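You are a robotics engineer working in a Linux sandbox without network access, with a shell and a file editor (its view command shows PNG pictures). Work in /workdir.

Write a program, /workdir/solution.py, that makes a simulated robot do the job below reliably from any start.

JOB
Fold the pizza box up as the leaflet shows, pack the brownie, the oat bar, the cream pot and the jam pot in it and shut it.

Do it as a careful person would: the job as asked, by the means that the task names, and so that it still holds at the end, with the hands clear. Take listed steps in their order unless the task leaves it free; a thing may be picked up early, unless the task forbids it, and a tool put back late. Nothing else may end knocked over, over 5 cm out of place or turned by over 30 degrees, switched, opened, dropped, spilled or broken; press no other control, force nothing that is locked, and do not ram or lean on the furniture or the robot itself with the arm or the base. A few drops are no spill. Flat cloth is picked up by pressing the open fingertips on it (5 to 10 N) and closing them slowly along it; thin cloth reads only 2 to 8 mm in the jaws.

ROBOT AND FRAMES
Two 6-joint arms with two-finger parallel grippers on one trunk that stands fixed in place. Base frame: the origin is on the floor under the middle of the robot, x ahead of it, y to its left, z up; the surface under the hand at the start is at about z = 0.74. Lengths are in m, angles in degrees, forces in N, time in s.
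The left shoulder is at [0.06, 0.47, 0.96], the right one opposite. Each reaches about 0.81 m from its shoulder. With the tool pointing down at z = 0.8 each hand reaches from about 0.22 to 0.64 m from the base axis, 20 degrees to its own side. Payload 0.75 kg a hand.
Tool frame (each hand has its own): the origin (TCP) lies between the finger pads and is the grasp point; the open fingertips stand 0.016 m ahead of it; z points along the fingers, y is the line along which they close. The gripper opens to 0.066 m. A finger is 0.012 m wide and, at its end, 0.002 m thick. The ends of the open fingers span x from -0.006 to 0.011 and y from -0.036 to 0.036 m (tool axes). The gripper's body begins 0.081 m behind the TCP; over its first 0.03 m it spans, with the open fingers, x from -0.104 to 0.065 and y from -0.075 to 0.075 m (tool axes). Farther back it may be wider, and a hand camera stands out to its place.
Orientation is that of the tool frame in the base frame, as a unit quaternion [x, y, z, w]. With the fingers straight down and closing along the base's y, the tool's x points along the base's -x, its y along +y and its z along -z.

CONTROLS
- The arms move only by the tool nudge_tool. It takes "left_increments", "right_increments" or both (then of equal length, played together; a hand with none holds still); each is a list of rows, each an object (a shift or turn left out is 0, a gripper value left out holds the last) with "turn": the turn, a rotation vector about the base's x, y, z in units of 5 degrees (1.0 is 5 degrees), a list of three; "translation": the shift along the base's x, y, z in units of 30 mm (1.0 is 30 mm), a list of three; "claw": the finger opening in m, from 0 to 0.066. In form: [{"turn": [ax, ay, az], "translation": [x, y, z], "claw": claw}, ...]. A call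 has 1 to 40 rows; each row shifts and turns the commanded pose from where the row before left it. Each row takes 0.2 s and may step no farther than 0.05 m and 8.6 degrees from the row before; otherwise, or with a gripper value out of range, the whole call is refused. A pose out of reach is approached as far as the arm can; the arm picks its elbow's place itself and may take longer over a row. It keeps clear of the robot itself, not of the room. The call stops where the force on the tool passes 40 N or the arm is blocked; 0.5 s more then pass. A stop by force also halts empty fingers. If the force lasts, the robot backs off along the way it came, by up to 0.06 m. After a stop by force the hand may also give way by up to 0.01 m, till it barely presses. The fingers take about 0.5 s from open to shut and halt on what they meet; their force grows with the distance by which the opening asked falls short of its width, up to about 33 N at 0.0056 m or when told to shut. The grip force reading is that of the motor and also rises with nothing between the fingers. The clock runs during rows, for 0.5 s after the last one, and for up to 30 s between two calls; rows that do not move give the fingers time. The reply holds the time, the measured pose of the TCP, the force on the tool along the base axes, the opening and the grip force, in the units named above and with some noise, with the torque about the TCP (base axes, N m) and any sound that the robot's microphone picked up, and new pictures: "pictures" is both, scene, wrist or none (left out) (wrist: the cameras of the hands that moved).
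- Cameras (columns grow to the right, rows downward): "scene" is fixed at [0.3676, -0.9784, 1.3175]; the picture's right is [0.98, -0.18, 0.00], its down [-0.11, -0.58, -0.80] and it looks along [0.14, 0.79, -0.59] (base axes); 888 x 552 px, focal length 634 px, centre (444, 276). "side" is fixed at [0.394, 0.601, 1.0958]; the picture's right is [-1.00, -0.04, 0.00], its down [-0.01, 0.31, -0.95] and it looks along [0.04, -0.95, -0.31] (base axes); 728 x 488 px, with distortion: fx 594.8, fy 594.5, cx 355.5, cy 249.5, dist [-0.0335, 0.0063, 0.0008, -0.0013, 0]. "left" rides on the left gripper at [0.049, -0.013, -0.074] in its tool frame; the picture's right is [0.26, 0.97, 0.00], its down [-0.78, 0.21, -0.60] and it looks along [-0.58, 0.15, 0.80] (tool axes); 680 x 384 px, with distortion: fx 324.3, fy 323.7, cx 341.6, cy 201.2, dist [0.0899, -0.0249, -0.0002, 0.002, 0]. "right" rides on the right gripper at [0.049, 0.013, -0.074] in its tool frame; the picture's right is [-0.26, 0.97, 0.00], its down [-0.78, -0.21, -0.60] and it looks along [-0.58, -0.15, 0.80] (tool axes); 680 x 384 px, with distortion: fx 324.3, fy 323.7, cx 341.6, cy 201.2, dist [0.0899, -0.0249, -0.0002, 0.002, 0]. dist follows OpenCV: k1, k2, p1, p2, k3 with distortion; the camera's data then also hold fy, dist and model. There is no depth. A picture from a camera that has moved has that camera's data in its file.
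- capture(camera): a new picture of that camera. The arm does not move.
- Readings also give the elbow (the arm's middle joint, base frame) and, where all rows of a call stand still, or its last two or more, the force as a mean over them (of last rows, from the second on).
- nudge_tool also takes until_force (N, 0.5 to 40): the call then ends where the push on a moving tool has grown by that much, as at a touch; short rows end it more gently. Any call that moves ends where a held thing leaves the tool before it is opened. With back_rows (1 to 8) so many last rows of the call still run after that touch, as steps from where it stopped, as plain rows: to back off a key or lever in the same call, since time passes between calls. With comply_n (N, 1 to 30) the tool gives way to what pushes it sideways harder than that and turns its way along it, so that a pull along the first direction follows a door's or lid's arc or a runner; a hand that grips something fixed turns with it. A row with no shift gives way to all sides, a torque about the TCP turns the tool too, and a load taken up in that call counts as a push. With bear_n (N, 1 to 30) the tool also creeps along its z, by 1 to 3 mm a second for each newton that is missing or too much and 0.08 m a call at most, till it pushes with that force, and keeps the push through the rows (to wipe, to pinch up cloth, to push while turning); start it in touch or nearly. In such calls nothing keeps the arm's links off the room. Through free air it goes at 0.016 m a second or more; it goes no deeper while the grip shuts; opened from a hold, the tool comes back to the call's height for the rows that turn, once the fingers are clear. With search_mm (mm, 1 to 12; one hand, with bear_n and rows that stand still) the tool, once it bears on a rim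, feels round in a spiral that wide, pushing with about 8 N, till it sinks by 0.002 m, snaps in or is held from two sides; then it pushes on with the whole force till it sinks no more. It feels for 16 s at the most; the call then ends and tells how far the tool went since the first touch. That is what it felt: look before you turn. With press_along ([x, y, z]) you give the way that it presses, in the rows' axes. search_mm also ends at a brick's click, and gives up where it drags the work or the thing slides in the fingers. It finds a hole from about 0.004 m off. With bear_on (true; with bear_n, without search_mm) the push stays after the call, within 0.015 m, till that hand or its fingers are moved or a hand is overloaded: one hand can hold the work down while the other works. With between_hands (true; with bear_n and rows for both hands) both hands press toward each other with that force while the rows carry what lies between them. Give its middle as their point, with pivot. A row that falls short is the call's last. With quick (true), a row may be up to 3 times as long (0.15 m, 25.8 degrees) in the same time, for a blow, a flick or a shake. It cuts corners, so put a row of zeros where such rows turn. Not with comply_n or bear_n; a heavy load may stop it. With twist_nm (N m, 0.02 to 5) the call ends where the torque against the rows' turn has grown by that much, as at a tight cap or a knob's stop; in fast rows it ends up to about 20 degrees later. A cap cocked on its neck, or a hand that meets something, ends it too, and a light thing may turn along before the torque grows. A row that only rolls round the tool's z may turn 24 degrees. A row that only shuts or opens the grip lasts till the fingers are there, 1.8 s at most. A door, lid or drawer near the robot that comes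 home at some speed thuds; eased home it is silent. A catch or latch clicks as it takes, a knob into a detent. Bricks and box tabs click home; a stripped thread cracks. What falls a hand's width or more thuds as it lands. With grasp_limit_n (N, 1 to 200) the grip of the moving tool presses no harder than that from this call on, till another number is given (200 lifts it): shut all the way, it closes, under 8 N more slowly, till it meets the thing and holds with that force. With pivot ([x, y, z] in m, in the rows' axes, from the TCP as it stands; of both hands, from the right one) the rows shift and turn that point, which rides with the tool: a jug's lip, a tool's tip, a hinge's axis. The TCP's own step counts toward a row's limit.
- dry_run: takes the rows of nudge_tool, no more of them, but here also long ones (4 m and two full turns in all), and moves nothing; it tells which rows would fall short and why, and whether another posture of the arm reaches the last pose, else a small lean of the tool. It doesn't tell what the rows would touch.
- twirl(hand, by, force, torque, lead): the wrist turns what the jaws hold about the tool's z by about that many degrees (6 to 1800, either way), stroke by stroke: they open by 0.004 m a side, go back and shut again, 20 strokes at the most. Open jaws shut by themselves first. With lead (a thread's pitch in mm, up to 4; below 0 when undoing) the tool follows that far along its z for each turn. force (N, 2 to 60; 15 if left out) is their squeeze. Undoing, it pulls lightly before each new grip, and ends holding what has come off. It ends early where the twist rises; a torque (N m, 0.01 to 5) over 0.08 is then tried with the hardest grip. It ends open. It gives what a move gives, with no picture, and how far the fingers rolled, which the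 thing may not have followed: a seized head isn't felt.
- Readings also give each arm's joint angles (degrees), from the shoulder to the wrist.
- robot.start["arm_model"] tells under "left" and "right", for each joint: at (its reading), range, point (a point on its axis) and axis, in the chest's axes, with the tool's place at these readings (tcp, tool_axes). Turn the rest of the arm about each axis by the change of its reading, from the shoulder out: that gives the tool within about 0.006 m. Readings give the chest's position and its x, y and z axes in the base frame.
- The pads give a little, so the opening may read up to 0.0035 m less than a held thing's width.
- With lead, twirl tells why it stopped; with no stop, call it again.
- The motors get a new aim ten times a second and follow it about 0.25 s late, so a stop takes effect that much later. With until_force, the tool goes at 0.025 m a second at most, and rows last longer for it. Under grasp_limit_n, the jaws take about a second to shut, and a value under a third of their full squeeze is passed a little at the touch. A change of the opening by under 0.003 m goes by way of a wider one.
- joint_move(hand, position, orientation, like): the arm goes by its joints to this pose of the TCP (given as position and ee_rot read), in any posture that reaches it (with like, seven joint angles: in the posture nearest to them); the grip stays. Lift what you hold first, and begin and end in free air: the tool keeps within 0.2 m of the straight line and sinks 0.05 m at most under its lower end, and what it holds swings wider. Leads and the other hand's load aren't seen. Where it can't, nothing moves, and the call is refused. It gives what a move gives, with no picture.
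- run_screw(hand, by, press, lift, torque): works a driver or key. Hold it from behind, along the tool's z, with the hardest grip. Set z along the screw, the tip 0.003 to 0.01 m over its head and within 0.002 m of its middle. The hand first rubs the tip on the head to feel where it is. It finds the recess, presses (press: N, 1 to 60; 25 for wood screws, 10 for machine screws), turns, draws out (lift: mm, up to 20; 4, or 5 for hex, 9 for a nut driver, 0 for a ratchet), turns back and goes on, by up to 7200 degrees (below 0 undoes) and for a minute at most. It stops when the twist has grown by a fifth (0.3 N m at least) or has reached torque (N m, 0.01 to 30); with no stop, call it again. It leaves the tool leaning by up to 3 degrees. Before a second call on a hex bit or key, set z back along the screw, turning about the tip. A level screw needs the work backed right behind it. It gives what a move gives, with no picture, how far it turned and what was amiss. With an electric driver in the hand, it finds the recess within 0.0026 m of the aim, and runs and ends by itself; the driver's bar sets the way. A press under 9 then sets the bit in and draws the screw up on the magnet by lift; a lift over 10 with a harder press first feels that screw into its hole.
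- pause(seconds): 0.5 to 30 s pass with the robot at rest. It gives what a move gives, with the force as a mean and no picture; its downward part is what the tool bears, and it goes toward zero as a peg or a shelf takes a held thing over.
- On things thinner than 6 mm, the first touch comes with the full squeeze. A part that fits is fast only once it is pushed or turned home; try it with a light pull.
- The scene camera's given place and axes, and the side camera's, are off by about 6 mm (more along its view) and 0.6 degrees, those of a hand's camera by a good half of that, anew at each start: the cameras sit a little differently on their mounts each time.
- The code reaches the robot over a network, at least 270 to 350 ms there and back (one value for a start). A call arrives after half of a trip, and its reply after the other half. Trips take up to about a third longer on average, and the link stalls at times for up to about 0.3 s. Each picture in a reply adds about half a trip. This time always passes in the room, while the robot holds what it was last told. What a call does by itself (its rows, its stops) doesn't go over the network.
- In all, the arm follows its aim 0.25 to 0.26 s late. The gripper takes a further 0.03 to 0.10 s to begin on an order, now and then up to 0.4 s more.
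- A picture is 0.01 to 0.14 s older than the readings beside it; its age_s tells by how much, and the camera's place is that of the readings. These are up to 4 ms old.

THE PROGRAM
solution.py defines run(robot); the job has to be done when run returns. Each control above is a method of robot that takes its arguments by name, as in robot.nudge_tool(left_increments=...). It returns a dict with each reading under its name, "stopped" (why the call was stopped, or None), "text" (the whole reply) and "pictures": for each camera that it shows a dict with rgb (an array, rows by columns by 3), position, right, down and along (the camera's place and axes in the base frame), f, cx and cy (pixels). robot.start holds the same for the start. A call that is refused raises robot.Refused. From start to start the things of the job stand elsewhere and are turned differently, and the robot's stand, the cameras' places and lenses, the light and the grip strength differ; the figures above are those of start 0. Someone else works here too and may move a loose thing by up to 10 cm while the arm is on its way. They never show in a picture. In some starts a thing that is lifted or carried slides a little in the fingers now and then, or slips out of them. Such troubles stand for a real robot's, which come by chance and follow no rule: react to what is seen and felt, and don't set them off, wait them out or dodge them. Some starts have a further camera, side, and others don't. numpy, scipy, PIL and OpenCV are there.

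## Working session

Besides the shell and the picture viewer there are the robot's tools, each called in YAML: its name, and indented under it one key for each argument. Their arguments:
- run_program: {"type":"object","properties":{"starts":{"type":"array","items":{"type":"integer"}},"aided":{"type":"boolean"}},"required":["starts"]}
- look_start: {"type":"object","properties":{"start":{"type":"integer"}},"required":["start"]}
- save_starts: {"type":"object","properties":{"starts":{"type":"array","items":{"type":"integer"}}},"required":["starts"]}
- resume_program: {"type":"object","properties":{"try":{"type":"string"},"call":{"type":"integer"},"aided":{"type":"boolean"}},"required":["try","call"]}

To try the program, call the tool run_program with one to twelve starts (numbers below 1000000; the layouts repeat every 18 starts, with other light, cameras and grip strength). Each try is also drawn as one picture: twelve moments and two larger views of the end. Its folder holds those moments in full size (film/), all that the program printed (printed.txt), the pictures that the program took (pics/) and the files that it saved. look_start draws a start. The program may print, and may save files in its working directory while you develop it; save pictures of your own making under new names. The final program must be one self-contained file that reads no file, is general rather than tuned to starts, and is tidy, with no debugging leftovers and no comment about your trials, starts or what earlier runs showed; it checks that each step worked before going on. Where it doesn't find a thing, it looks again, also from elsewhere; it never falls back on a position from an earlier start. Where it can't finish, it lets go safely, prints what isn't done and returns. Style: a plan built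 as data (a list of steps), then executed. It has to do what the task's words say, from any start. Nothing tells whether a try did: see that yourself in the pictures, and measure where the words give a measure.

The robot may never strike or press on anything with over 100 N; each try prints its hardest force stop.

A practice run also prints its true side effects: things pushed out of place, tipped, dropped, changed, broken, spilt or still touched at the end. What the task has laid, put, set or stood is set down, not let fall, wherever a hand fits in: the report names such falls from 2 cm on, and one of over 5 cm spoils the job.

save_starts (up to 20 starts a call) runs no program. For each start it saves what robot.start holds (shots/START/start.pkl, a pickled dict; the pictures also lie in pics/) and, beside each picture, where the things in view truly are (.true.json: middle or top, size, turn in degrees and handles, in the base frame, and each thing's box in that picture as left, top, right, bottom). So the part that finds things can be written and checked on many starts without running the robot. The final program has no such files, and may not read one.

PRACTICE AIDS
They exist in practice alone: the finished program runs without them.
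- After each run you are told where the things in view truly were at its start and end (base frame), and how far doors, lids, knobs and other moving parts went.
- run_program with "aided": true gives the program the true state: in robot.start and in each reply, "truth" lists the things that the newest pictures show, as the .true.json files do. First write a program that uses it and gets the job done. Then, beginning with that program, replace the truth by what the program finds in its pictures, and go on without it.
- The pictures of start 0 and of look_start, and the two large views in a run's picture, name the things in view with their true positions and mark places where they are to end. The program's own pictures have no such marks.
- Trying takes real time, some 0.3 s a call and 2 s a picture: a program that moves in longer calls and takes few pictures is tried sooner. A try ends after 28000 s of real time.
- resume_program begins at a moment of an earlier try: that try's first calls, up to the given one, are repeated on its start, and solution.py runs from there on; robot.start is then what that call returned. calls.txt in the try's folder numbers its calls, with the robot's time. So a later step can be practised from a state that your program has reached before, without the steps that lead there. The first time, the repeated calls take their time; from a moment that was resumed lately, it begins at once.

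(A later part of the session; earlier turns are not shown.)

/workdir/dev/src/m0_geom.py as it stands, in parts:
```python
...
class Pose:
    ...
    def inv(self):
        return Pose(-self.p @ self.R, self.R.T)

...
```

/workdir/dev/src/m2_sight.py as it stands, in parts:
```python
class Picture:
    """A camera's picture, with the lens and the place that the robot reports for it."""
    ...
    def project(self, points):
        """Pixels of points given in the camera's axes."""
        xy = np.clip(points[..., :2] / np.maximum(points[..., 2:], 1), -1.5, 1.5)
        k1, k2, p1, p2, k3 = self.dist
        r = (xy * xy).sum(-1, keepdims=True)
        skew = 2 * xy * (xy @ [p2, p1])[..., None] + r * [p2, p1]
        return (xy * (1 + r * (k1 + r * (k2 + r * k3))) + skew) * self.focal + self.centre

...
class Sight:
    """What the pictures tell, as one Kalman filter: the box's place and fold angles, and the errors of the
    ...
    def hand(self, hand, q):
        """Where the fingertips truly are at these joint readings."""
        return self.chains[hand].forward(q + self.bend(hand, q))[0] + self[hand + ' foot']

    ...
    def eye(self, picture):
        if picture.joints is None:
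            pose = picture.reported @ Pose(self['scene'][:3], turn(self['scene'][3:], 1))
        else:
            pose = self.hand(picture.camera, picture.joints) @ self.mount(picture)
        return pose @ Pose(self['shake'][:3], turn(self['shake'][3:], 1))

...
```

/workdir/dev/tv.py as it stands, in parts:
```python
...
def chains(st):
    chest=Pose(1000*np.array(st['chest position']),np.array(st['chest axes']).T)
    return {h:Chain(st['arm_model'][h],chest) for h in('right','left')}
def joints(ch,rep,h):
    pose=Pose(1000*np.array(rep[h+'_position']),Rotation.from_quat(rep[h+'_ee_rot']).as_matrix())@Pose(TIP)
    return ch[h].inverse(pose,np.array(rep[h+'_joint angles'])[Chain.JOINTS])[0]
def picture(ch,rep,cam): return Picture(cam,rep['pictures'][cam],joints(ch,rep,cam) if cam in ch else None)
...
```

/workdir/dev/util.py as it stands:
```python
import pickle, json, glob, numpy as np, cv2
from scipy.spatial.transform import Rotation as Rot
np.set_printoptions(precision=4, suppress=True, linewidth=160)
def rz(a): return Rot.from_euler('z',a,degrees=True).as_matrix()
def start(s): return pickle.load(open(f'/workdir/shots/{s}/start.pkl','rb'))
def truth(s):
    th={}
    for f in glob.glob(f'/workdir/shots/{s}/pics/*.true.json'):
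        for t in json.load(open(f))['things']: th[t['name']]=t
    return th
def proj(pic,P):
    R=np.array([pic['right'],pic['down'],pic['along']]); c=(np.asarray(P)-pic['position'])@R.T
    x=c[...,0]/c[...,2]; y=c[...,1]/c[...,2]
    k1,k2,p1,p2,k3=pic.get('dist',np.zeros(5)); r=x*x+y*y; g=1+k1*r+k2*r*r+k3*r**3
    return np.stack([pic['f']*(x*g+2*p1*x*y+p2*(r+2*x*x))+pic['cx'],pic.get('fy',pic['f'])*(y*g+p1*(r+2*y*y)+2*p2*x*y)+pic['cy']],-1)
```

resume_program:
  try: "025_start0"
  call: 186
  aided: true

```text
start 0: the program ran to its end; ended at 563 s after 62 calls; force stops 0; side effects: none; picture: runs/026_start0/film.png
truly, at the start (base frame, m): pizza box middle [0.462, -0.25, 0.741], turned 169.0 degrees; brownie middle [0.557, 0.09, 0.757], turned -98.0 degrees; pizza box inside top [0.462, -0.252, 0.743], turned 169.0 degrees; oat bar middle [0.535, 0.0, 0.755], turned -15.0 degrees; cream pot middle [0.449, 0.113, 0.755], turned -102.0 degrees; jam pot middle [0.431, 0.025, 0.755], turned -102.0 degrees; pizza box right side middle [0.356, -0.23, 0.741], turned to 0.0 degrees (shut 90.0, open 0.0); pizza box right front ear middle [0.378, -0.116, 0.741], turned to -0.0 degrees (shut 90.0, open 0.0); pizza box front wall middle [0.484, -0.139, 0.741], turned to -0.0 degrees (shut 90.0, open 0.0); pizza box wall top middle [0.488, -0.114, 0.741], turned to 0.0 degrees (shut 90.0, open 0.0); pizza box right back ear middle [0.335, -0.34, 0.741], turned to 0.0 degrees (shut 90.0, open 0.0); pizza box back wall middle [0.441, -0.361, 0.741], turned to -0.0 degrees (shut 90.0, open 0.0); pizza box inner wall middle [0.493, -0.09, 0.741], turned to 0.0 degrees (shut 90.0, open 0.0); snack tray middle [0.494, 0.057, 0.742], turned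 -102.0 degrees; pizza box left side middle [0.569, -0.27, 0.741], turned to 0.0 degrees (shut 90.0, open 0.0); pizza box left front ear middle [0.59, -0.157, 0.741], turned to -0.0 degrees (shut 90.0, open 0.0)
truly, at the end (base frame, m): pizza box middle [0.419, -0.258, 0.741], turned 159.0 degrees; brownie middle [0.557, 0.09, 0.757], turned -98.0 degrees; pizza box inside top [0.419, -0.26, 0.743], turned 159.0 degrees; oat bar middle [0.535, 0.0, 0.755], turned -15.0 degrees; cream pot middle [0.449, 0.113, 0.755], turned -102.0 degrees; jam pot middle [0.431, 0.025, 0.755], turned -102.0 degrees; pizza box right back ear middle [0.325, -0.323, 0.766], turned to 76.2 degrees (shut 90.0, open 0.0); pizza box right side middle [0.336, -0.227, 0.763], turned to 83.1 degrees (shut 90.0, open 0.0); pizza box back wall middle [0.379, -0.364, 0.741], turned to 0.0 degrees (shut 90.0, open 0.0); pizza box left back ear middle [0.451, -0.371, 0.768], turned to 75.8 degrees (shut 90.0, open 0.0); pizza box right lid wing middle [0.248, -0.433, 0.742], turned to 0.3 degrees (shut 90.0, open 0.0); pizza box lid middle [0.341, -0.465, 0.741], turned to -0.0 degrees (shut 90.0, open 0.0); pizza box left side middle [0.506, -0.291, 0.762], turned to 74.4 degrees (shut 90.0, open 0.0); pizza box right front ear middle [0.394, -0.147, 0.766], turned to 74.7 degrees (shut 90.0, open 0.0); pizza box front wall middle [0.46, -0.152, 0.742], turned to 0.2 degrees (shut 90.0, open 0.0); pizza box left front ear middle [0.515, -0.195, 0.769], turned to 79.2 degrees (shut 90.0, open 0.0)
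truly, parts that move: pizza box right side turns from 90 (shut) to 0 (open) degrees: 0 at the start, 0 to 100.8 on the way, 83.1 at the end; pizza box right front ear turns from 90 (shut) to 0 (open) degrees: -0 at the start, -5.8 to 132.5 on the way, 74.7 at the end; pizza box front wall turns from 90 (shut) to 0 (open) degrees: -0 at the start, -2.7 to 0.8 on the way, 0.2 at the end; pizza box wall top turns from 90 (shut) to 0 (open) degrees: 0 at the start, -0.1 to 1.4 on the way, 1 at the end; pizza box right back ear turns from 90 (shut) to 0 (open) degrees: 0 at the start, -6.1 to 130 on the way, 76.2 at the end; pizza box back wall turns from 90 (shut) to 0 (open) degrees: -0 at the start, -0.2 to 0.6 on the way, 0 at the end; pizza box inner wall turns from 90 (shut) to 0 (open) degrees: 0 at the start, 0 to 0.9 on the way, 0.9 at the end; pizza box left side turns from 90 (shut) to 0 (open) degrees: 0 at the start, 0 to 135.3 on the way, 74.4 at the end
=-1 LFE=30 LS=94 RBE=-6 RFE=75 RS=78 WT=1 box=[ 413. -265.] 163.0 tilt=0
209 LFE r p=[-57.9 -74.8   4.5] d=[ 3.1  0.1 -0.5] dr=[-0.5 -1.3 -0.2] F=[ -7. -10.   7.] T=[ 2. -1.  0.] w=29.2 g=0.1   IW=1 LBE=-1 LFE=94 LS=84 RBE=-6 RFE=75 RS=78 WT=1 box=[ 412. -265.] 164.0 tilt=0
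210 LFE r p=[-57.6 -59.9   3.5] d=[ 4.6  1.5 -0.6] dr=[ 0.5 -2.9 -0.7] F=[ 8.  6. 13.] T=[-2.  2. -2.] w=3.0 g=1.9   IW=1 LBE=-1 LFE=136 LS=77 RBE=-6 RFE=75 RS=78 WT=1 box=[ 411. -266.] 164.0 tilt=0
  see 1 1 [ 412.2 -270.7  740.5  163.5] {'LFE': 80.2, 'LS': 76.0} | IW=1 LBE=-1 LFE=80 LS=77 RBE=-6 RFE=75 RS=78 WT=1 box=[ 412. -271.] 163.0 tilt=0
MARK 217  t=494
LBE side -1 [(141, 66), (127, 69), (118, 64), (108, 57), (99, 47), (90, 35), (78, 22), (65, 12), (42, 3)] [ 15.3  33.5 102.7  -7.4  44.2  -0.9] [ 17.8  35.  100.3  -2.4  49.3  83. ]
224 LBE r p=[-71.3  89.8   5.4] d=[ 1.   2.5 -0.5] dr=[1.1 0.2 0.4] F=[-7. -3.  6.] T=[-4.  0.  1.] w=56.2 g=0.0   LBE=28 LFE=80 LS=91 RBE=-6 RS=78 box=[ 412. -272.] 163.0 tilt=0
225 LBE r p=[-60.4  81.9   4.5] d=[ 1.3  7.3 -0.5] dr=[ 2.1 -0.4  0.3] F=[ 6.  9. 17.] T=[-3.  0.  1.] w=27.8 g=0.1   LBE=82 LFE=80 LS=84 RBE=-6 RS=78 box=[ 411. -268.] 162.0 tilt=0
226 LBE r p=[-61.6  66.1   3.2] d=[ 0.7  4.7 -0.9] dr=[ 2.4 -1.1  0.7] F=[ 6.  6. 16.] T=[-0.  3.  2.] w=3.0 g=2.4   LBE=129 LFE=79 LS=75 RBE=-6 RFE=75 RS=78 box=[ 419. -264.] 158.0 tilt=0
  see 1 1 [ 416.6 -261.   740.5  159.3] {'LBE': 76.6, 'LS': 73.7} | LBE=76 LFE=79 LS=74 RBE=-6 RFE=75 RS=78 box=[ 418. -261.] 159.0 tilt=0
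MARK 233  t=528
RBE side -1 [(40, 66), (54, 68), (63, 64), (73, 57), (82, 47), (92, 35), (104, 23), (116, 12), (138, 3)] [ 32.5  20.5 129.1  -1.7  35.   90. ] [ 35.4  23.5 123.8  -8.8  34.1  14.6]
239 RBE r p=[73.4 89.5  5.2] d=[ 1.7  2.1 -0.8] dr=[ 0.3 -0.9 -0.5] F=[ 2.  4. 13.] T=[-1. -0. -2.] w=56.2 g=0.1   LBE=76 LS=74 RBE=30 RFE=75 RS=92 box=[ 418. -261.] 159.0 tilt=0
240 RBE r p=[62.8 80.7  4.1] d=[ 1.5  5.9 -0.9] dr=[ 1.  -1.2 -0.1] F=[ 3. 10. 19.] T=[-0. -0. -1.] w=28.1 g=0.0   LBE=76 LFE=79 LS=74 RBE=87 RFE=75 RS=91 box=[ 416. -262.] 160.0 tilt=0
241 RBE r p=[61.8 67.3  3.6] d=[-0.5  5.9 -0.5] dr=[ 1.1 -1.5 -5.5] F=[2. 2. 0.] T=[-2.  1.  1.] w=3.0 g=0.8 stopped in row 12 (right hand): the held thing left the tool; the commanded pose is now th  LBE=76 LFE=79 LS=74 RBE=130 RFE=75 RS=86 box=[ 417. -259.] 161.0 tilt=0
  see 1 1 [ 419.  -259.1  740.3  159.5] {'RBE': 77.0, 'RS': 81.8} | LBE=76 LFE=79 LS=74 RBE=76 RFE=75 RS=83 box=[ 419. -258.] 159.0 tilt=0
MARK 248  t=561
```

```bash
cd /workdir/dev; head -9 ../runs/026_start0/printed.txt | cut -c1-250; python3 v.py 26 3 560 192-194:r 247-248:r 248:s:250,150,650,500
```

```text
RFE side 1 [(-42, 66), (-56, 66), (-66, 62), (-76, 56), (-86, 47), (-97, 36), (-108, 24), (-120, 12), (-138, 3)] [46.  35.9 97.8  3.7 45.6 17.6] [ 43.8  33.2 103.9  -2.7  39.5 101.9]
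192 RFE r p=[ 70.7 -88.8   6.6] d=[ 0.7 -1.3  0.6] dr=[0.7 1.3 5.1] F=[ 3.  3. 17.] T=[ 8.  5. 10.] w=58.5 g=7.4   BW=1 FW=-3 IW=1 LFE=-1 LS=80 RBE=-6 RFE=22 RS=101 WT=1 box=[ 424. -246.] 170.0 tilt=1
193 RFE r p=[ 61.7 -77.5   4.7] d=[ 1.7 -2.2 -0.4] dr=[0.9 0.6 0.3] F=[ -5. -10.   8.] T=[ 2. -2.  0.] w=29.6 g=0.0   IW=1 LBE=-1 LFE=-1 LS=80 RBE=-6 RFE=83 RS=87 WT=1 box=[ 420. -257.] 163.0 tilt=0
194 RFE r p=[ 62.8 -63.6   3.8] d=[ 0.6 -2.2 -0.3] dr=[ 1.5  0.2 -0.3] F=[-2. -0.  0.] T=[ 1. -0.  0.] w=3.7 g=0.0 stopped in row 12 (right hand): the held thing left the tool; the commanded pose is now th  IW=1 LBE=-1 LFE=-1 LS=80 RBE=-6 RFE=132 RS=
  see 1 1 [ 412.2 -264.5  740.5  163.2] {'RFE': 75.9, 'RS': 78.0} | IW=1 LFE=-1 LS=80 RBE=-6 RFE=75 RS=78 WT=1 box=[ 412. -265.] 163.0 tilt=0
MARK 201  t=458
LFE side 1 [(-140, 66), (-126, 68), (-116, 63), (-106, 56), (-97, 47), (-87, 35), (-75, 23), (-63, 12), (-42, 3)] [30.2 47.6 74.1 -0.9 54.8 82.9] [28.7 45.3 79.4  3.2 56.2 -4.7]
208 LFE r p=[-70.6 -86.7   5.4] d=[ 0.8  0.6 -0.6] dr=[-0.2 -0.7 -0.9] F=[-8. -7.  8.] T=[ 3. -2. -1.] w=56.6 g=0.0   IW=1 LBE=-1 LFE=30 LS=94 RBE=-6 RFE=75 RS=78 WT=1 box=[ 413. -265.] 163.0 tilt=0
209 LFE r p=[-57.9 -74.8   4.5] d=[ 3.1  0.1 -0.5] dr=[-0.5 -1.3 -0.2] F=[ -7. -10.   7.] T=[ 2. -1.  0.] w=29.2 g=0.1   IW=1 LBE=-1 LFE=94 LS=84 RBE=-6 RFE=75 RS=78 WT=1 box=[ 412. -265.] 164.0 tilt=0
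```

View /workdir/dev/a.png

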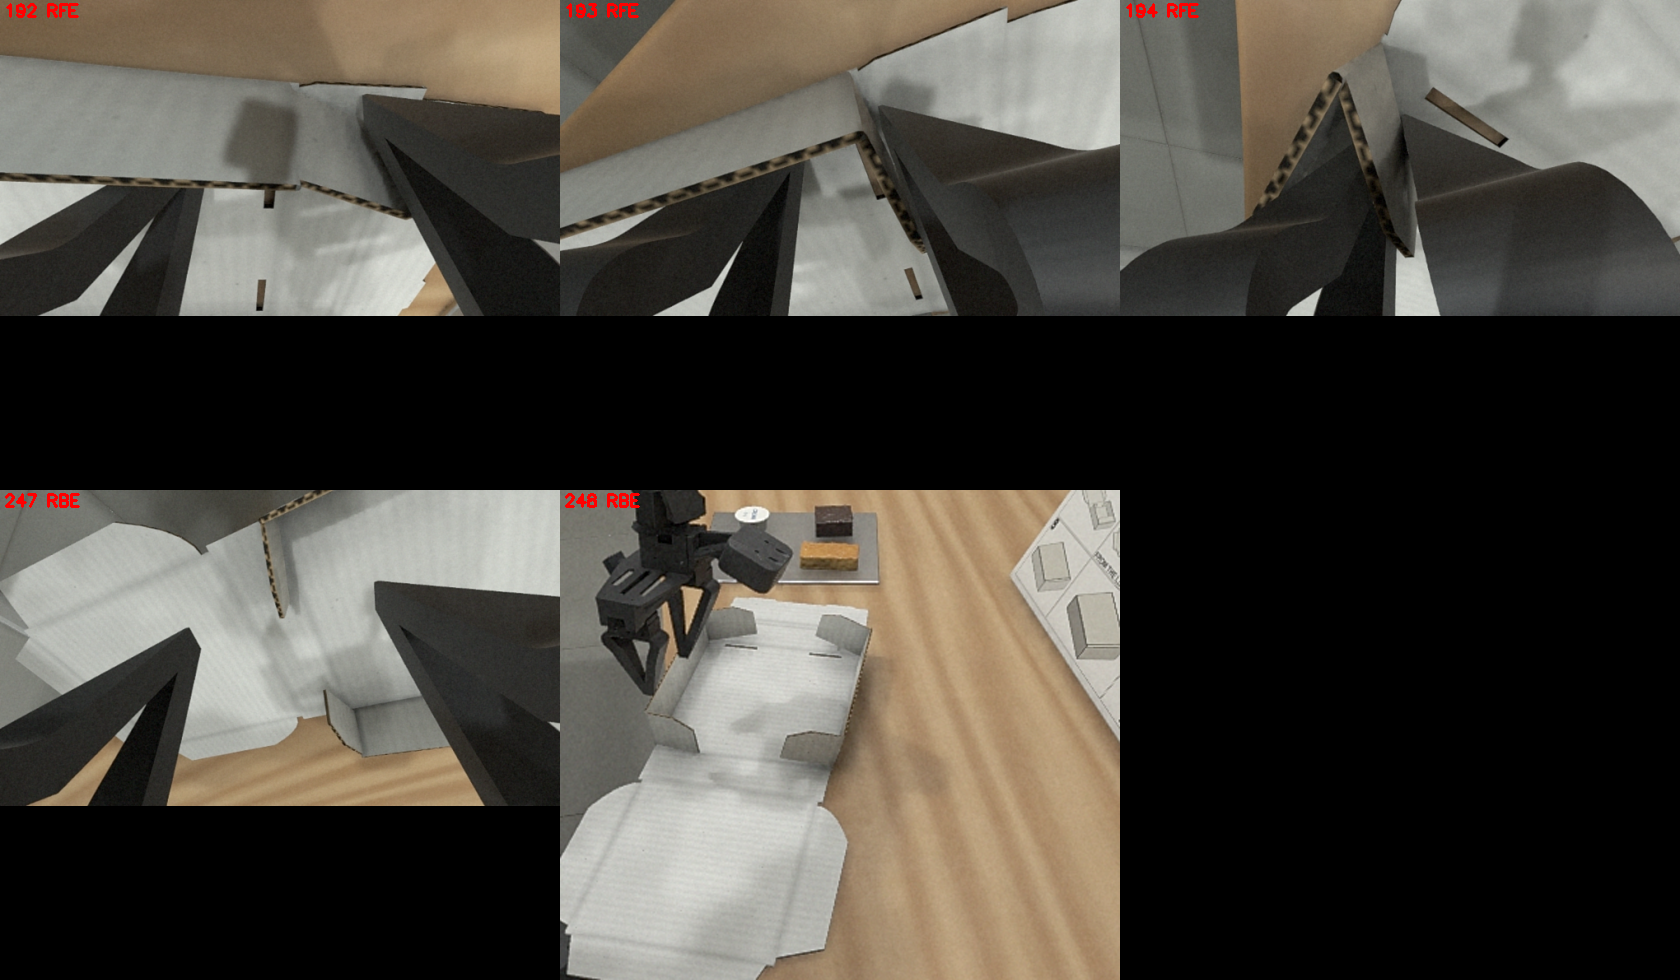

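```bash
cd /workdir/dev; cat > g1.py <<'EOF'
from tv import *
log=pickle.load(open('/workdir/runs/026_start0/log.pkl','rb')); st=log[-1][1]; 
st0=pickle.load(open('/workdir/shots/0/start.pkl','rb')); ch=chains(st0); ims=[]
def add(rep,cam,S,hand):
    pic=picture(ch,rep,cam) if cam!='side' else Picture('side',rep['pictures']['side'])
    q=joints(ch,rep,hand); T=S.hand(hand,q); eye=S.eye(pic) if cam=='scene' else pic.reported
    c=pic.project(eye.inv()(T([-10,0,-100]))); r=int(150*pic.focal[0]/eye.inv()(T.p)[2]); k=560/(2*r)
    im=(255*(pic.rgb[:,:,::-1]/255.)**.45).astype(np.uint8); M=np.array([[k,0,280-k*c[0]],[0,k,280-k*c[1]]]); im=cv2.warpAffine(im,M,(560,560),flags=cv2.INTER_CUBIC)
    P=lambda p: tuple((M@np.r_[pic.project(eye.inv()(T(p))),1]).astype(int))
    for z in(-97,-127):
        pts=[(-107,-75,z),(62,-75,z),(62,75,z),(-107,75,z)]
        for a,b in zip(pts,pts[1:]+pts[:1]): cv2.line(im,P(a),P(b),(0,0,255) if z==-97 else (255,0,0),1)
    cv2.line(im,P((0,0,0)),P((30,0,0)),(0,255,0),2); ims.append(im)
for e in log:
    if 'scene' in e[1].get('pictures',{}) and e[2]:
        S=Sight(ch); S.x=e[2][2][0]; add(e[1],'scene',S,'right')
add(st0,'side',Sight(ch),'left'); add(st0,'scene',Sight(ch),'left')
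cv2.imwrite('a.png',np.vstack([np.hstack(ims[:3]),np.hstack(ims[3:6])]))
EOF
python3 g1.py
```

```text
Traceback (most recent call last):
  File "/workdir/dev/g1.py", line 16, in <module>
    S=Sight(ch); S.x=e[2][2][0]; add(e[1],'scene',S,'right')
                                 ~~~^^^^^^^^^^^^^^^^^^^^^^^^
  File "/workdir/dev/g1.py", line 6, in add
    q=joints(ch,rep,hand); T=S.hand(hand,q); eye=S.eye(pic) if cam=='scene' else pic.reported
  File "/workdir/dev/tv.py", line 8, in joints
    pose=Pose(1000*np.array(rep[h+'_position']),Rotation.from_quat(rep[h+'_ee_rot']).as_matrix())@Pose(TIP)
                            ~~~^^^^^^^^^^^^^^^
KeyError: 'right_position'
```

View /workdir/dev/a.png

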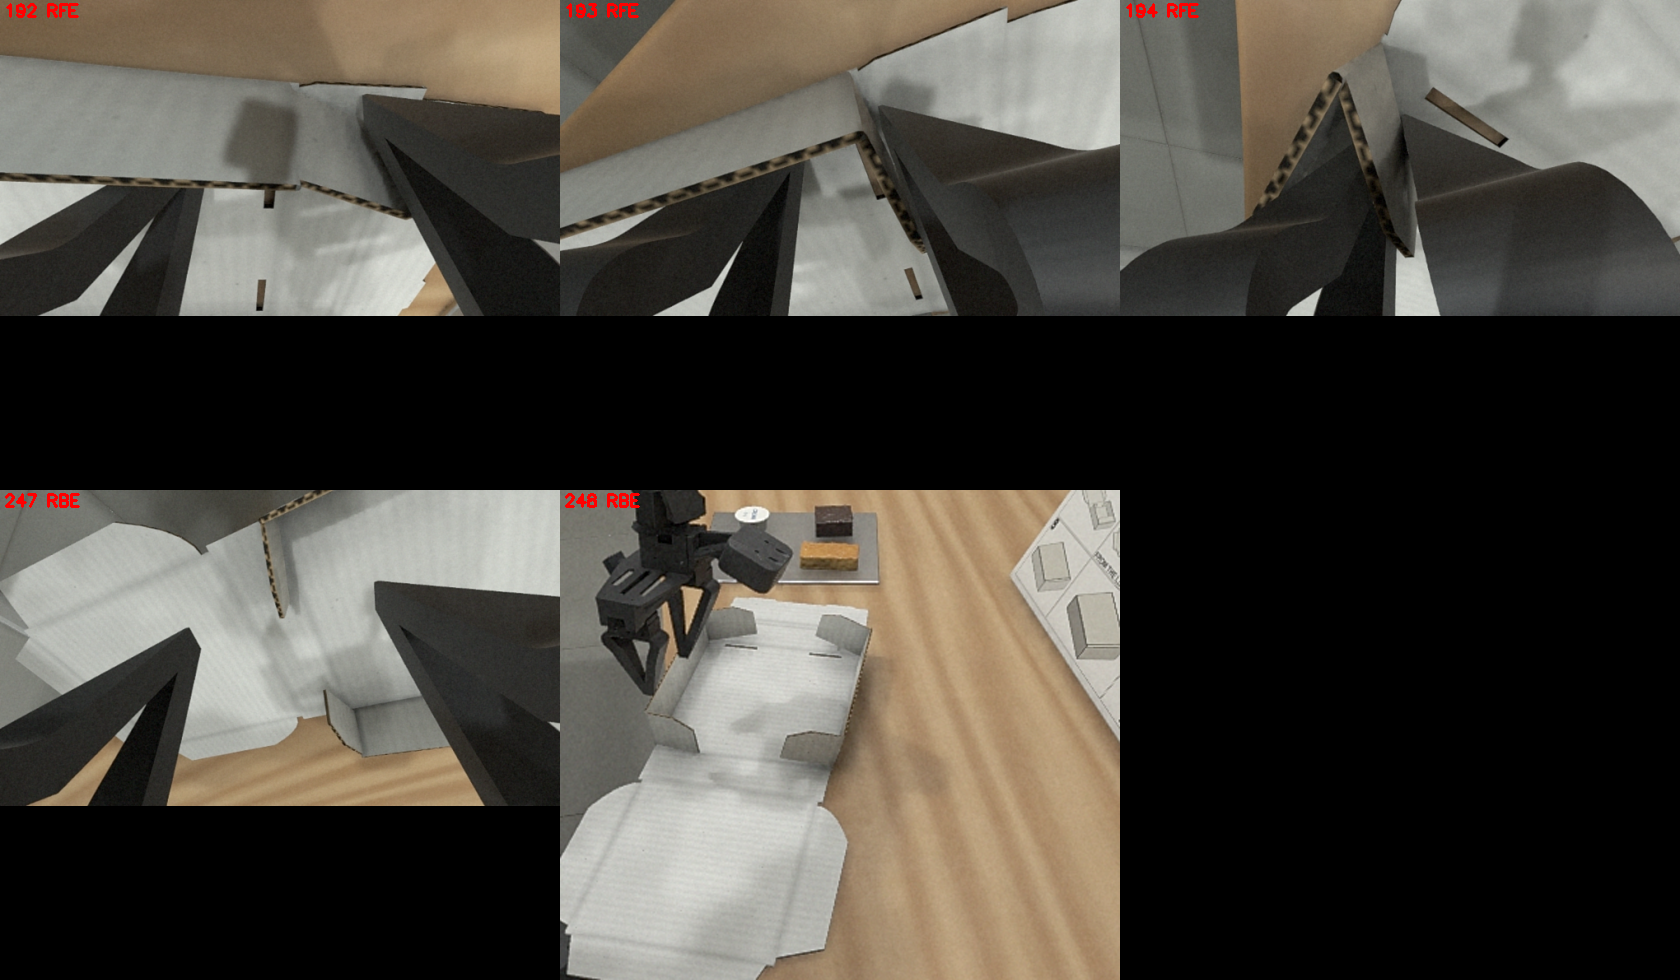

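```bash
cd /workdir/dev; ls -la . src; cat src/m0_geom.py src/m1_card.py
```

```text
.:
total 13992
drwxr-xr-x 3 agent agent    4096 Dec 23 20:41 .
drwxr-xr-x 8 agent agent    4096 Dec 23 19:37 ..
-rw-r--r-- 1 agent agent 1372985 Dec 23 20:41 a.png
-rw-r--r-- 1 agent agent 2856729 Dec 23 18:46 all0.png
-rw-r--r-- 1 agent agent 2798315 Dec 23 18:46 all1.png
-rw-r--r-- 1 agent agent    1193 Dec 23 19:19 an14.py
-rw-r--r-- 1 agent agent    1191 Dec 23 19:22 an14b.py
-rw-r--r-- 1 agent agent     694 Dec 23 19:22 an14c.py
-rw-r--r-- 1 agent agent     693 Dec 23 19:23 an14d.py
-rw-r--r-- 1 agent agent    2502 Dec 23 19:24 an14e.py
-rw-r--r-- 1 agent agent  507433 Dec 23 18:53 b.png
-rw-r--r-- 1 agent agent     677 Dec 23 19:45 cal.py
-rw-r--r-- 1 agent agent     149 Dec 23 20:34 e.py
-rw-r--r-- 1 agent agent    1087 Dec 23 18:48 e1.py
-rw-r--r-- 1 agent agent  395318 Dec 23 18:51 f00.png
-rw-r--r-- 1 agent agent  383909 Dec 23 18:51 f04.png
-rw-r--r-- 1 agent agent  392664 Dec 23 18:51 f05.png
-rw-r--r-- 1 agent agent  381739 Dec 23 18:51 f06.png
-rw-r--r-- 1 agent agent  395858 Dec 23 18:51 f07.png
-rw-r--r-- 1 agent agent  387614 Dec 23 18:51 f08.png
-rw-r--r-- 1 agent agent  377391 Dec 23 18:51 f09.png
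-rw-r--r-- 1 agent agent  405729 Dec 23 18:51 f10.png
-rw-r--r-- 1 agent agent  405888 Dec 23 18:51 f11.png
-rw-r--r-- 1 agent agent  382711 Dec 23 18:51 f12.png
-rw-r--r-- 1 agent agent  405959 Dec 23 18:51 f13.png
-rw-r--r-- 1 agent agent  393146 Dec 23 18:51 f14.png
-rw-r--r-- 1 agent agent  371816 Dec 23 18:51 f15.png
-rw-r--r-- 1 agent agent  366343 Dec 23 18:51 f16.png
-rw-r--r-- 1 agent agent    3877 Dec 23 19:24 fit0.py
-rw-r--r-- 1 agent agent    1259 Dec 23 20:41 g1.py
-rw-r--r-- 1 agent agent    1141 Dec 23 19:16 kin.py
-rw-r--r-- 1 agent agent    8768 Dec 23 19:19 lag0.npy
-rw-r--r-- 1 agent agent    8768 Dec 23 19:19 lag13.npy
-rw-r--r-- 1 agent agent    8768 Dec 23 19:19 lag7.npy
-rw-r--r-- 1 agent agent    2359 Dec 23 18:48 lib0.py
-rw-r--r-- 1 agent agent    5489 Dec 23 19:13 lib1.py
-rw-r--r-- 1 agent agent  370174 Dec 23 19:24 meas0.pkl
-rw-r--r-- 1 agent agent  365060 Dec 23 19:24 meas13.pkl
-rw-r--r-- 1 agent agent  362254 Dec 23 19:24 meas7.pkl
-rw-r--r-- 1 agent agent     113 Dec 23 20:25 mk.sh
-rw-r--r-- 1 agent agent     760 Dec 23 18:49 mont.py
-rw-r--r-- 1 agent agent    4415 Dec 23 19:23 pnp0.pkl
drwxr-xr-x 2 agent agent    4096 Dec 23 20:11 src
-rw-r--r-- 1 agent agent     343 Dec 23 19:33 t1.py
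-rw-r--r-- 1 agent agent    1840 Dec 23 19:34 t2.py
-rw-r--r-- 1 agent agent     760 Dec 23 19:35 t3.py
-rw-r--r-- 1 agent agent    1479 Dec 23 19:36 t4.py
-rw-r--r-- 1 agent agent     805 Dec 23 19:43 t5.py
-rw-r--r-- 1 agent agent   10862 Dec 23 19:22 tau0.npz
-rw-r--r-- 1 agent agent   10862 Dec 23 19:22 tau13.npz
-rw-r--r-- 1 agent agent   10862 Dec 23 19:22 tau7.npz
-rw-r--r-- 1 agent agent    1268 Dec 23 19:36 tv.py
-rw-r--r-- 1 agent agent     840 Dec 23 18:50 util.py
-rw-r--r-- 1 agent agent    1253 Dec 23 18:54 v.py
-rw-r--r-- 1 agent agent    6813 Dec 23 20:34 x.py

src:
total 52
drwxr-xr-x 2 agent agent  4096 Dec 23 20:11 .
drwxr-xr-x 3 agent agent  4096 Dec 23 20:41 ..
-rw-r--r-- 1 agent agent  3284 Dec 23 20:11 dev.py
-rw-r--r-- 1 agent agent  3688 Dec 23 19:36 m0_geom.py
-rw-r--r-- 1 agent agent  5140 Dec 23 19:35 m1_card.py
-rw-r--r-- 1 agent agent 16088 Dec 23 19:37 m2_sight.py
-rw-r--r-- 1 agent agent  6476 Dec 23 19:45 m3_arm.py
-rw-r--r-- 1 agent agent  2138 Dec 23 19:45 m4_fold.py
"""Fold a pizza box blank, pack four snacks in it and shut it.

Lengths are in mm and angles in degrees. The box frame lies on the table under the middle of
the box's floor: x toward its right side, y toward its lid, z up.
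"""
import cv2
import numpy as np
from scipy.ndimage import map_coordinates
from scipy.spatial.transform import Rotation

X, Y, Z = np.eye(3)
TIP = np.array([3.2, 0, 16])
OPEN = 66.0


class Trouble(Exception):
    """A step could not be finished."""


def vec(*values):
    return np.array(values, float)


def unit(v):
    return v / np.linalg.norm(v, axis=-1, keepdims=True)


def turn(axis, angle):
    return cv2.Rodrigues(np.radians(angle) * np.asarray(axis, float))[0]


def rotvec(R):
    return Rotation.from_matrix(R).as_rotvec(degrees=True)


def wrap(angle):
    return (angle + 180) % 360 - 180


class Pose:
    """A rigid placement; pose @ pose chains two, pose(points) carries points."""

    def __init__(self, p=(0, 0, 0), R=np.eye(3)):
        self.p, self.R = np.array(p, float), R

    def __matmul__(self, other):
        return Pose(self(other.p), self.R @ other.R)

    def __call__(self, points):
        return np.asarray(points, float) @ self.R.T + self.p

    def __add__(self, shift):
        return Pose(self.p + shift, self.R)

    def inv(self):
        return Pose(-self.p @ self.R, self.R.T)

    def toward(self, other, share):
        return Pose(self.p + share * (other.p - self.p), turn(rotvec(other.R @ self.R.T), share) @ self.R)


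def swing(point, axis, angle):
    """The turn about a line."""
    R = turn(axis, angle)
    return Pose(point - R @ point, R)


class Chain:
    """An arm's six joints, from the shoulder to the middle between the fingertips."""
    JOINTS = [0, 1, 3, 4, 5, 6]

    def __init__(self, model, chest):
        self.zero = np.array(model['at'])[self.JOINTS]
        self.range = np.array(model['range'])[self.JOINTS]
        self.points = chest(1000 * np.array(model['point'])[self.JOINTS])
        self.axes = unit(np.array(model['axis'])[self.JOINTS]) @ chest.R.T
        tool = Pose(1000 * np.array(model['tcp']), Rotation.from_matrix(np.array(model['tool_axes']).T).as_matrix())
        self.tool = chest @ tool @ Pose(TIP)

    def forward(self, q):
        """The fingertips' pose and each joint's axis and point."""
        R, p, axes, points = np.eye(3), np.zeros(3), np.empty((6, 3)), np.empty((6, 3))
        for i in range(6):
            axes[i], points[i] = R @ self.axes[i], R @ self.points[i] + p
            R = R @ turn(self.axes[i], q[i] - self.zero[i])
            p = points[i] - R @ self.points[i]
        return Pose(p, R) @ self.tool, axes, points

    def inverse(self, pose, q):
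        """The joint angles near q for a pose, and how far they miss it."""
        for _ in range(40):
            now, axes, points = self.forward(q)
            miss = np.r_[pose.p - now.p, 200 * np.radians(rotvec(pose.R @ now.R.T))]
            if np.linalg.norm(miss) < 0.02:
                break
            J = np.vstack([np.cross(axes, now.p - points).T, 200 * axes.T])
            step = np.degrees(J.T @ np.linalg.solve(J @ J.T + 10 * np.eye(6), miss))
            q = np.clip(q + step * min(1, 20 / np.abs(step).max()), *self.range.T)
        return q, np.linalg.norm(miss)

    def weight(self, q):
        """Roughly the torque that the arm's own weight puts on each joint, in N m."""
        pose, axes, points = self.forward(q)
        masses = [(0.9, pose(vec(15, 0, -136)), 6), (0.7, (points[2] + points[4]) / 2, 3), (1.2, (points[1] + points[2]) / 2, 2)]
        return sum(-0.00981 * kg * np.cross(axes, at - points)[:, 2] * (np.arange(6) < n) for kg, at, n in masses)


CARD = 3.0


class Panel:
    """A convex piece of the blank, as it lies flat, with the crease that joins it to its parent."""

    def __init__(self, parent, crease, out, outline):
        self.parent, self.out = parent, vec(*out, 0)
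        self.crease, self.axis = vec(*crease, CARD / 2), np.cross(self.out, Z)
        self.outline = np.array(outline, float)
        along = np.roll(self.outline, -1, 0) - self.outline
        normals = unit(along[:, ::-1] * [1, -1])
        self.normals = normals * np.sign((self.outline[0] - self.outline.mean(0)) @ normals[0])
        self.planes = np.vstack([Z, -Z, np.c_[self.normals, np.zeros(len(normals))]])
        self.limits = np.r_[CARD, 0, (self.normals * self.outline).sum(1)]

    def covers(self, points):
        return (points[:, :2] @ self.normals.T <= self.limits[2:]).all(1)


def strip(y0, half0, y1, half1, x=0):
    return [(x - half0, y0), (x + half0, y0), (x + half1, y1), (x - half1, y1)]


def blank():
    panels = {
        'floor': Panel(None, (0, 0), (0, 1), strip(-91.5, 86.5, 91.5, 86.5)),
        'front wall': Panel('floor', (0, -91.5), (0, -1), strip(-91.5, 88, -134.6, 88)),
        'wall top': Panel('front wall', (0, -134.6), (0, -1), strip(-134.6, 83.5, -141.6, 83.5)),
        'inner wall': Panel('wall top', (0, -141.6), (0, -1), strip(-141.6, 83.5, -182.3, 81.2)),
        'back wall': Panel('floor', (0, 91.5), (0, 1), strip(91.5, 87, 135.2, 87)),
        'lid': Panel('back wall', (0, 135.2), (0, 1), strip(135.2, 82.7, 308, 82.7)),
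        'lid flap': Panel('lid', (0, 308.6), (0, 1), strip(308, 77.3, 342, 66))}
    for side, s in (('right', 1), ('left', -1)):
        for name, parent, crease, out, outline in [
                ('side', 'floor', (86.5, 0), (1, 0), [(86.5, -88), (129.8, -88), (129.8, 88), (86.5, 88)]),
                ('front ear', side + ' side', (0, -88), (0, -1), [(90, -88), (90, -143.8), (118, -143.8), (128, -123), (128, -88)]),
                ('back ear', side + ' side', (0, 88), (0, 1), [(90, 88), (90, 138.2), (118, 138.2), (128, 118), (128, 88)]),
                ('lid wing', 'lid', (81.5, 0), (1, 0), [(82.7, 139.5), (94.5, 144.4), (106.8, 159), (117.3, 178.6), (117.3, 287), (82.7, 301.2)]),
                ('tab', 'inner wall', (0, -182), (0, -1), strip(-182.3, 16.5, -185.2, 15, 48))]:
            panels[f'{side} {name}'] = Panel(parent, np.multiply(crease, [s, 1]), np.multiply(out, [s, 1]), np.multiply(outline, [s, 1]))
    return panels


PANELS = blank()
NAMES = list(PANELS)
SLOTS = [Panel(None, (0, 0), (0, 1), strip(-86.8, 18, -82.4, 18, x)) for x in (-47.8, 47.8)]


def folded(angles):
    """Each panel's pose in the box frame."""
    poses = {'floor': Pose()}
    for name, panel in list(PANELS.items())[1:]:
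        poses[name] = poses[panel.parent] @ swing(panel.crease, panel.axis, angles[name])
    return poses


def hangs_on(name, ancestor):
    return name is not None and (name == ancestor or hangs_on(PANELS[name].parent, ancestor))


def rim_points(panel, spacing):
    points, normals = [], []
    for a, b, normal in zip(panel.outline, np.roll(panel.outline, -1, 0), panel.normals):
        length = np.linalg.norm(b - a)
        if length > 8:
            for share in np.linspace(2.5 / length, 1 - 2.5 / length, max(2, round(length / spacing))):
                points.append([*(a + share * (b - a)), CARD])
                normals.append([*normal, 0])
    return np.reshape(points, (-1, 3)), np.reshape(normals, (-1, 3))


def cut_edges():
    """Points on the cut edges of both faces, in the flat blank: panel, place, direction, and whether in a slot."""
    parts = []
    for name, panel in [*PANELS.items(), *(('floor', slot) for slot in SLOTS)]:
        points, normals = rim_points(panel, 5)
        slot = panel in SLOTS
        free = slot | ~np.any([other.covers(points + 0.5 * normals) for other in PANELS.values()], 0)
        for face in (points, points - CARD * Z)[:1 if slot else 2]:
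            parts.append((np.full(free.sum(), NAMES.index(name)), face[free], np.cross(Z, normals[free]), np.full(free.sum(), slot)))
    return [np.concatenate(column) for column in zip(*parts)]


EDGE_PANEL, EDGE_POINT, EDGE_ALONG, EDGE_IN_SLOT = cut_edges()
OWNERS = np.array([[hangs_on(name, ancestor) for ancestor in NAMES] for name in NAMES])


def cast(poses, origin, rays):
    """For rays in the box frame: whether they first meet a white face, and how far away."""
    depth, white = np.full(len(rays), np.inf), np.zeros(len(rays), bool)
    for name, panel in PANELS.items():
        start, ways = poses[name].inv()(origin), rays @ poses[name].R
        rate = ways @ panel.planes.T + 1e-12
        reach = (panel.limits - panel.planes @ start) / rate
        entries = np.where(rate < 0, reach, -np.inf)
        enter = entries.max(1)
        hit = (enter > 0) & (enter < np.where(rate > 0, reach, np.inf).min(1)) & (enter < depth)
        face = entries[hit].argmax(1) < 2
        if name == 'floor':
            face &= ~np.any([slot.covers(start + enter[hit, None] * ways[hit]) for slot in SLOTS], 0)
        depth[hit], white[hit] = enter[hit], face
    return white, depth
```

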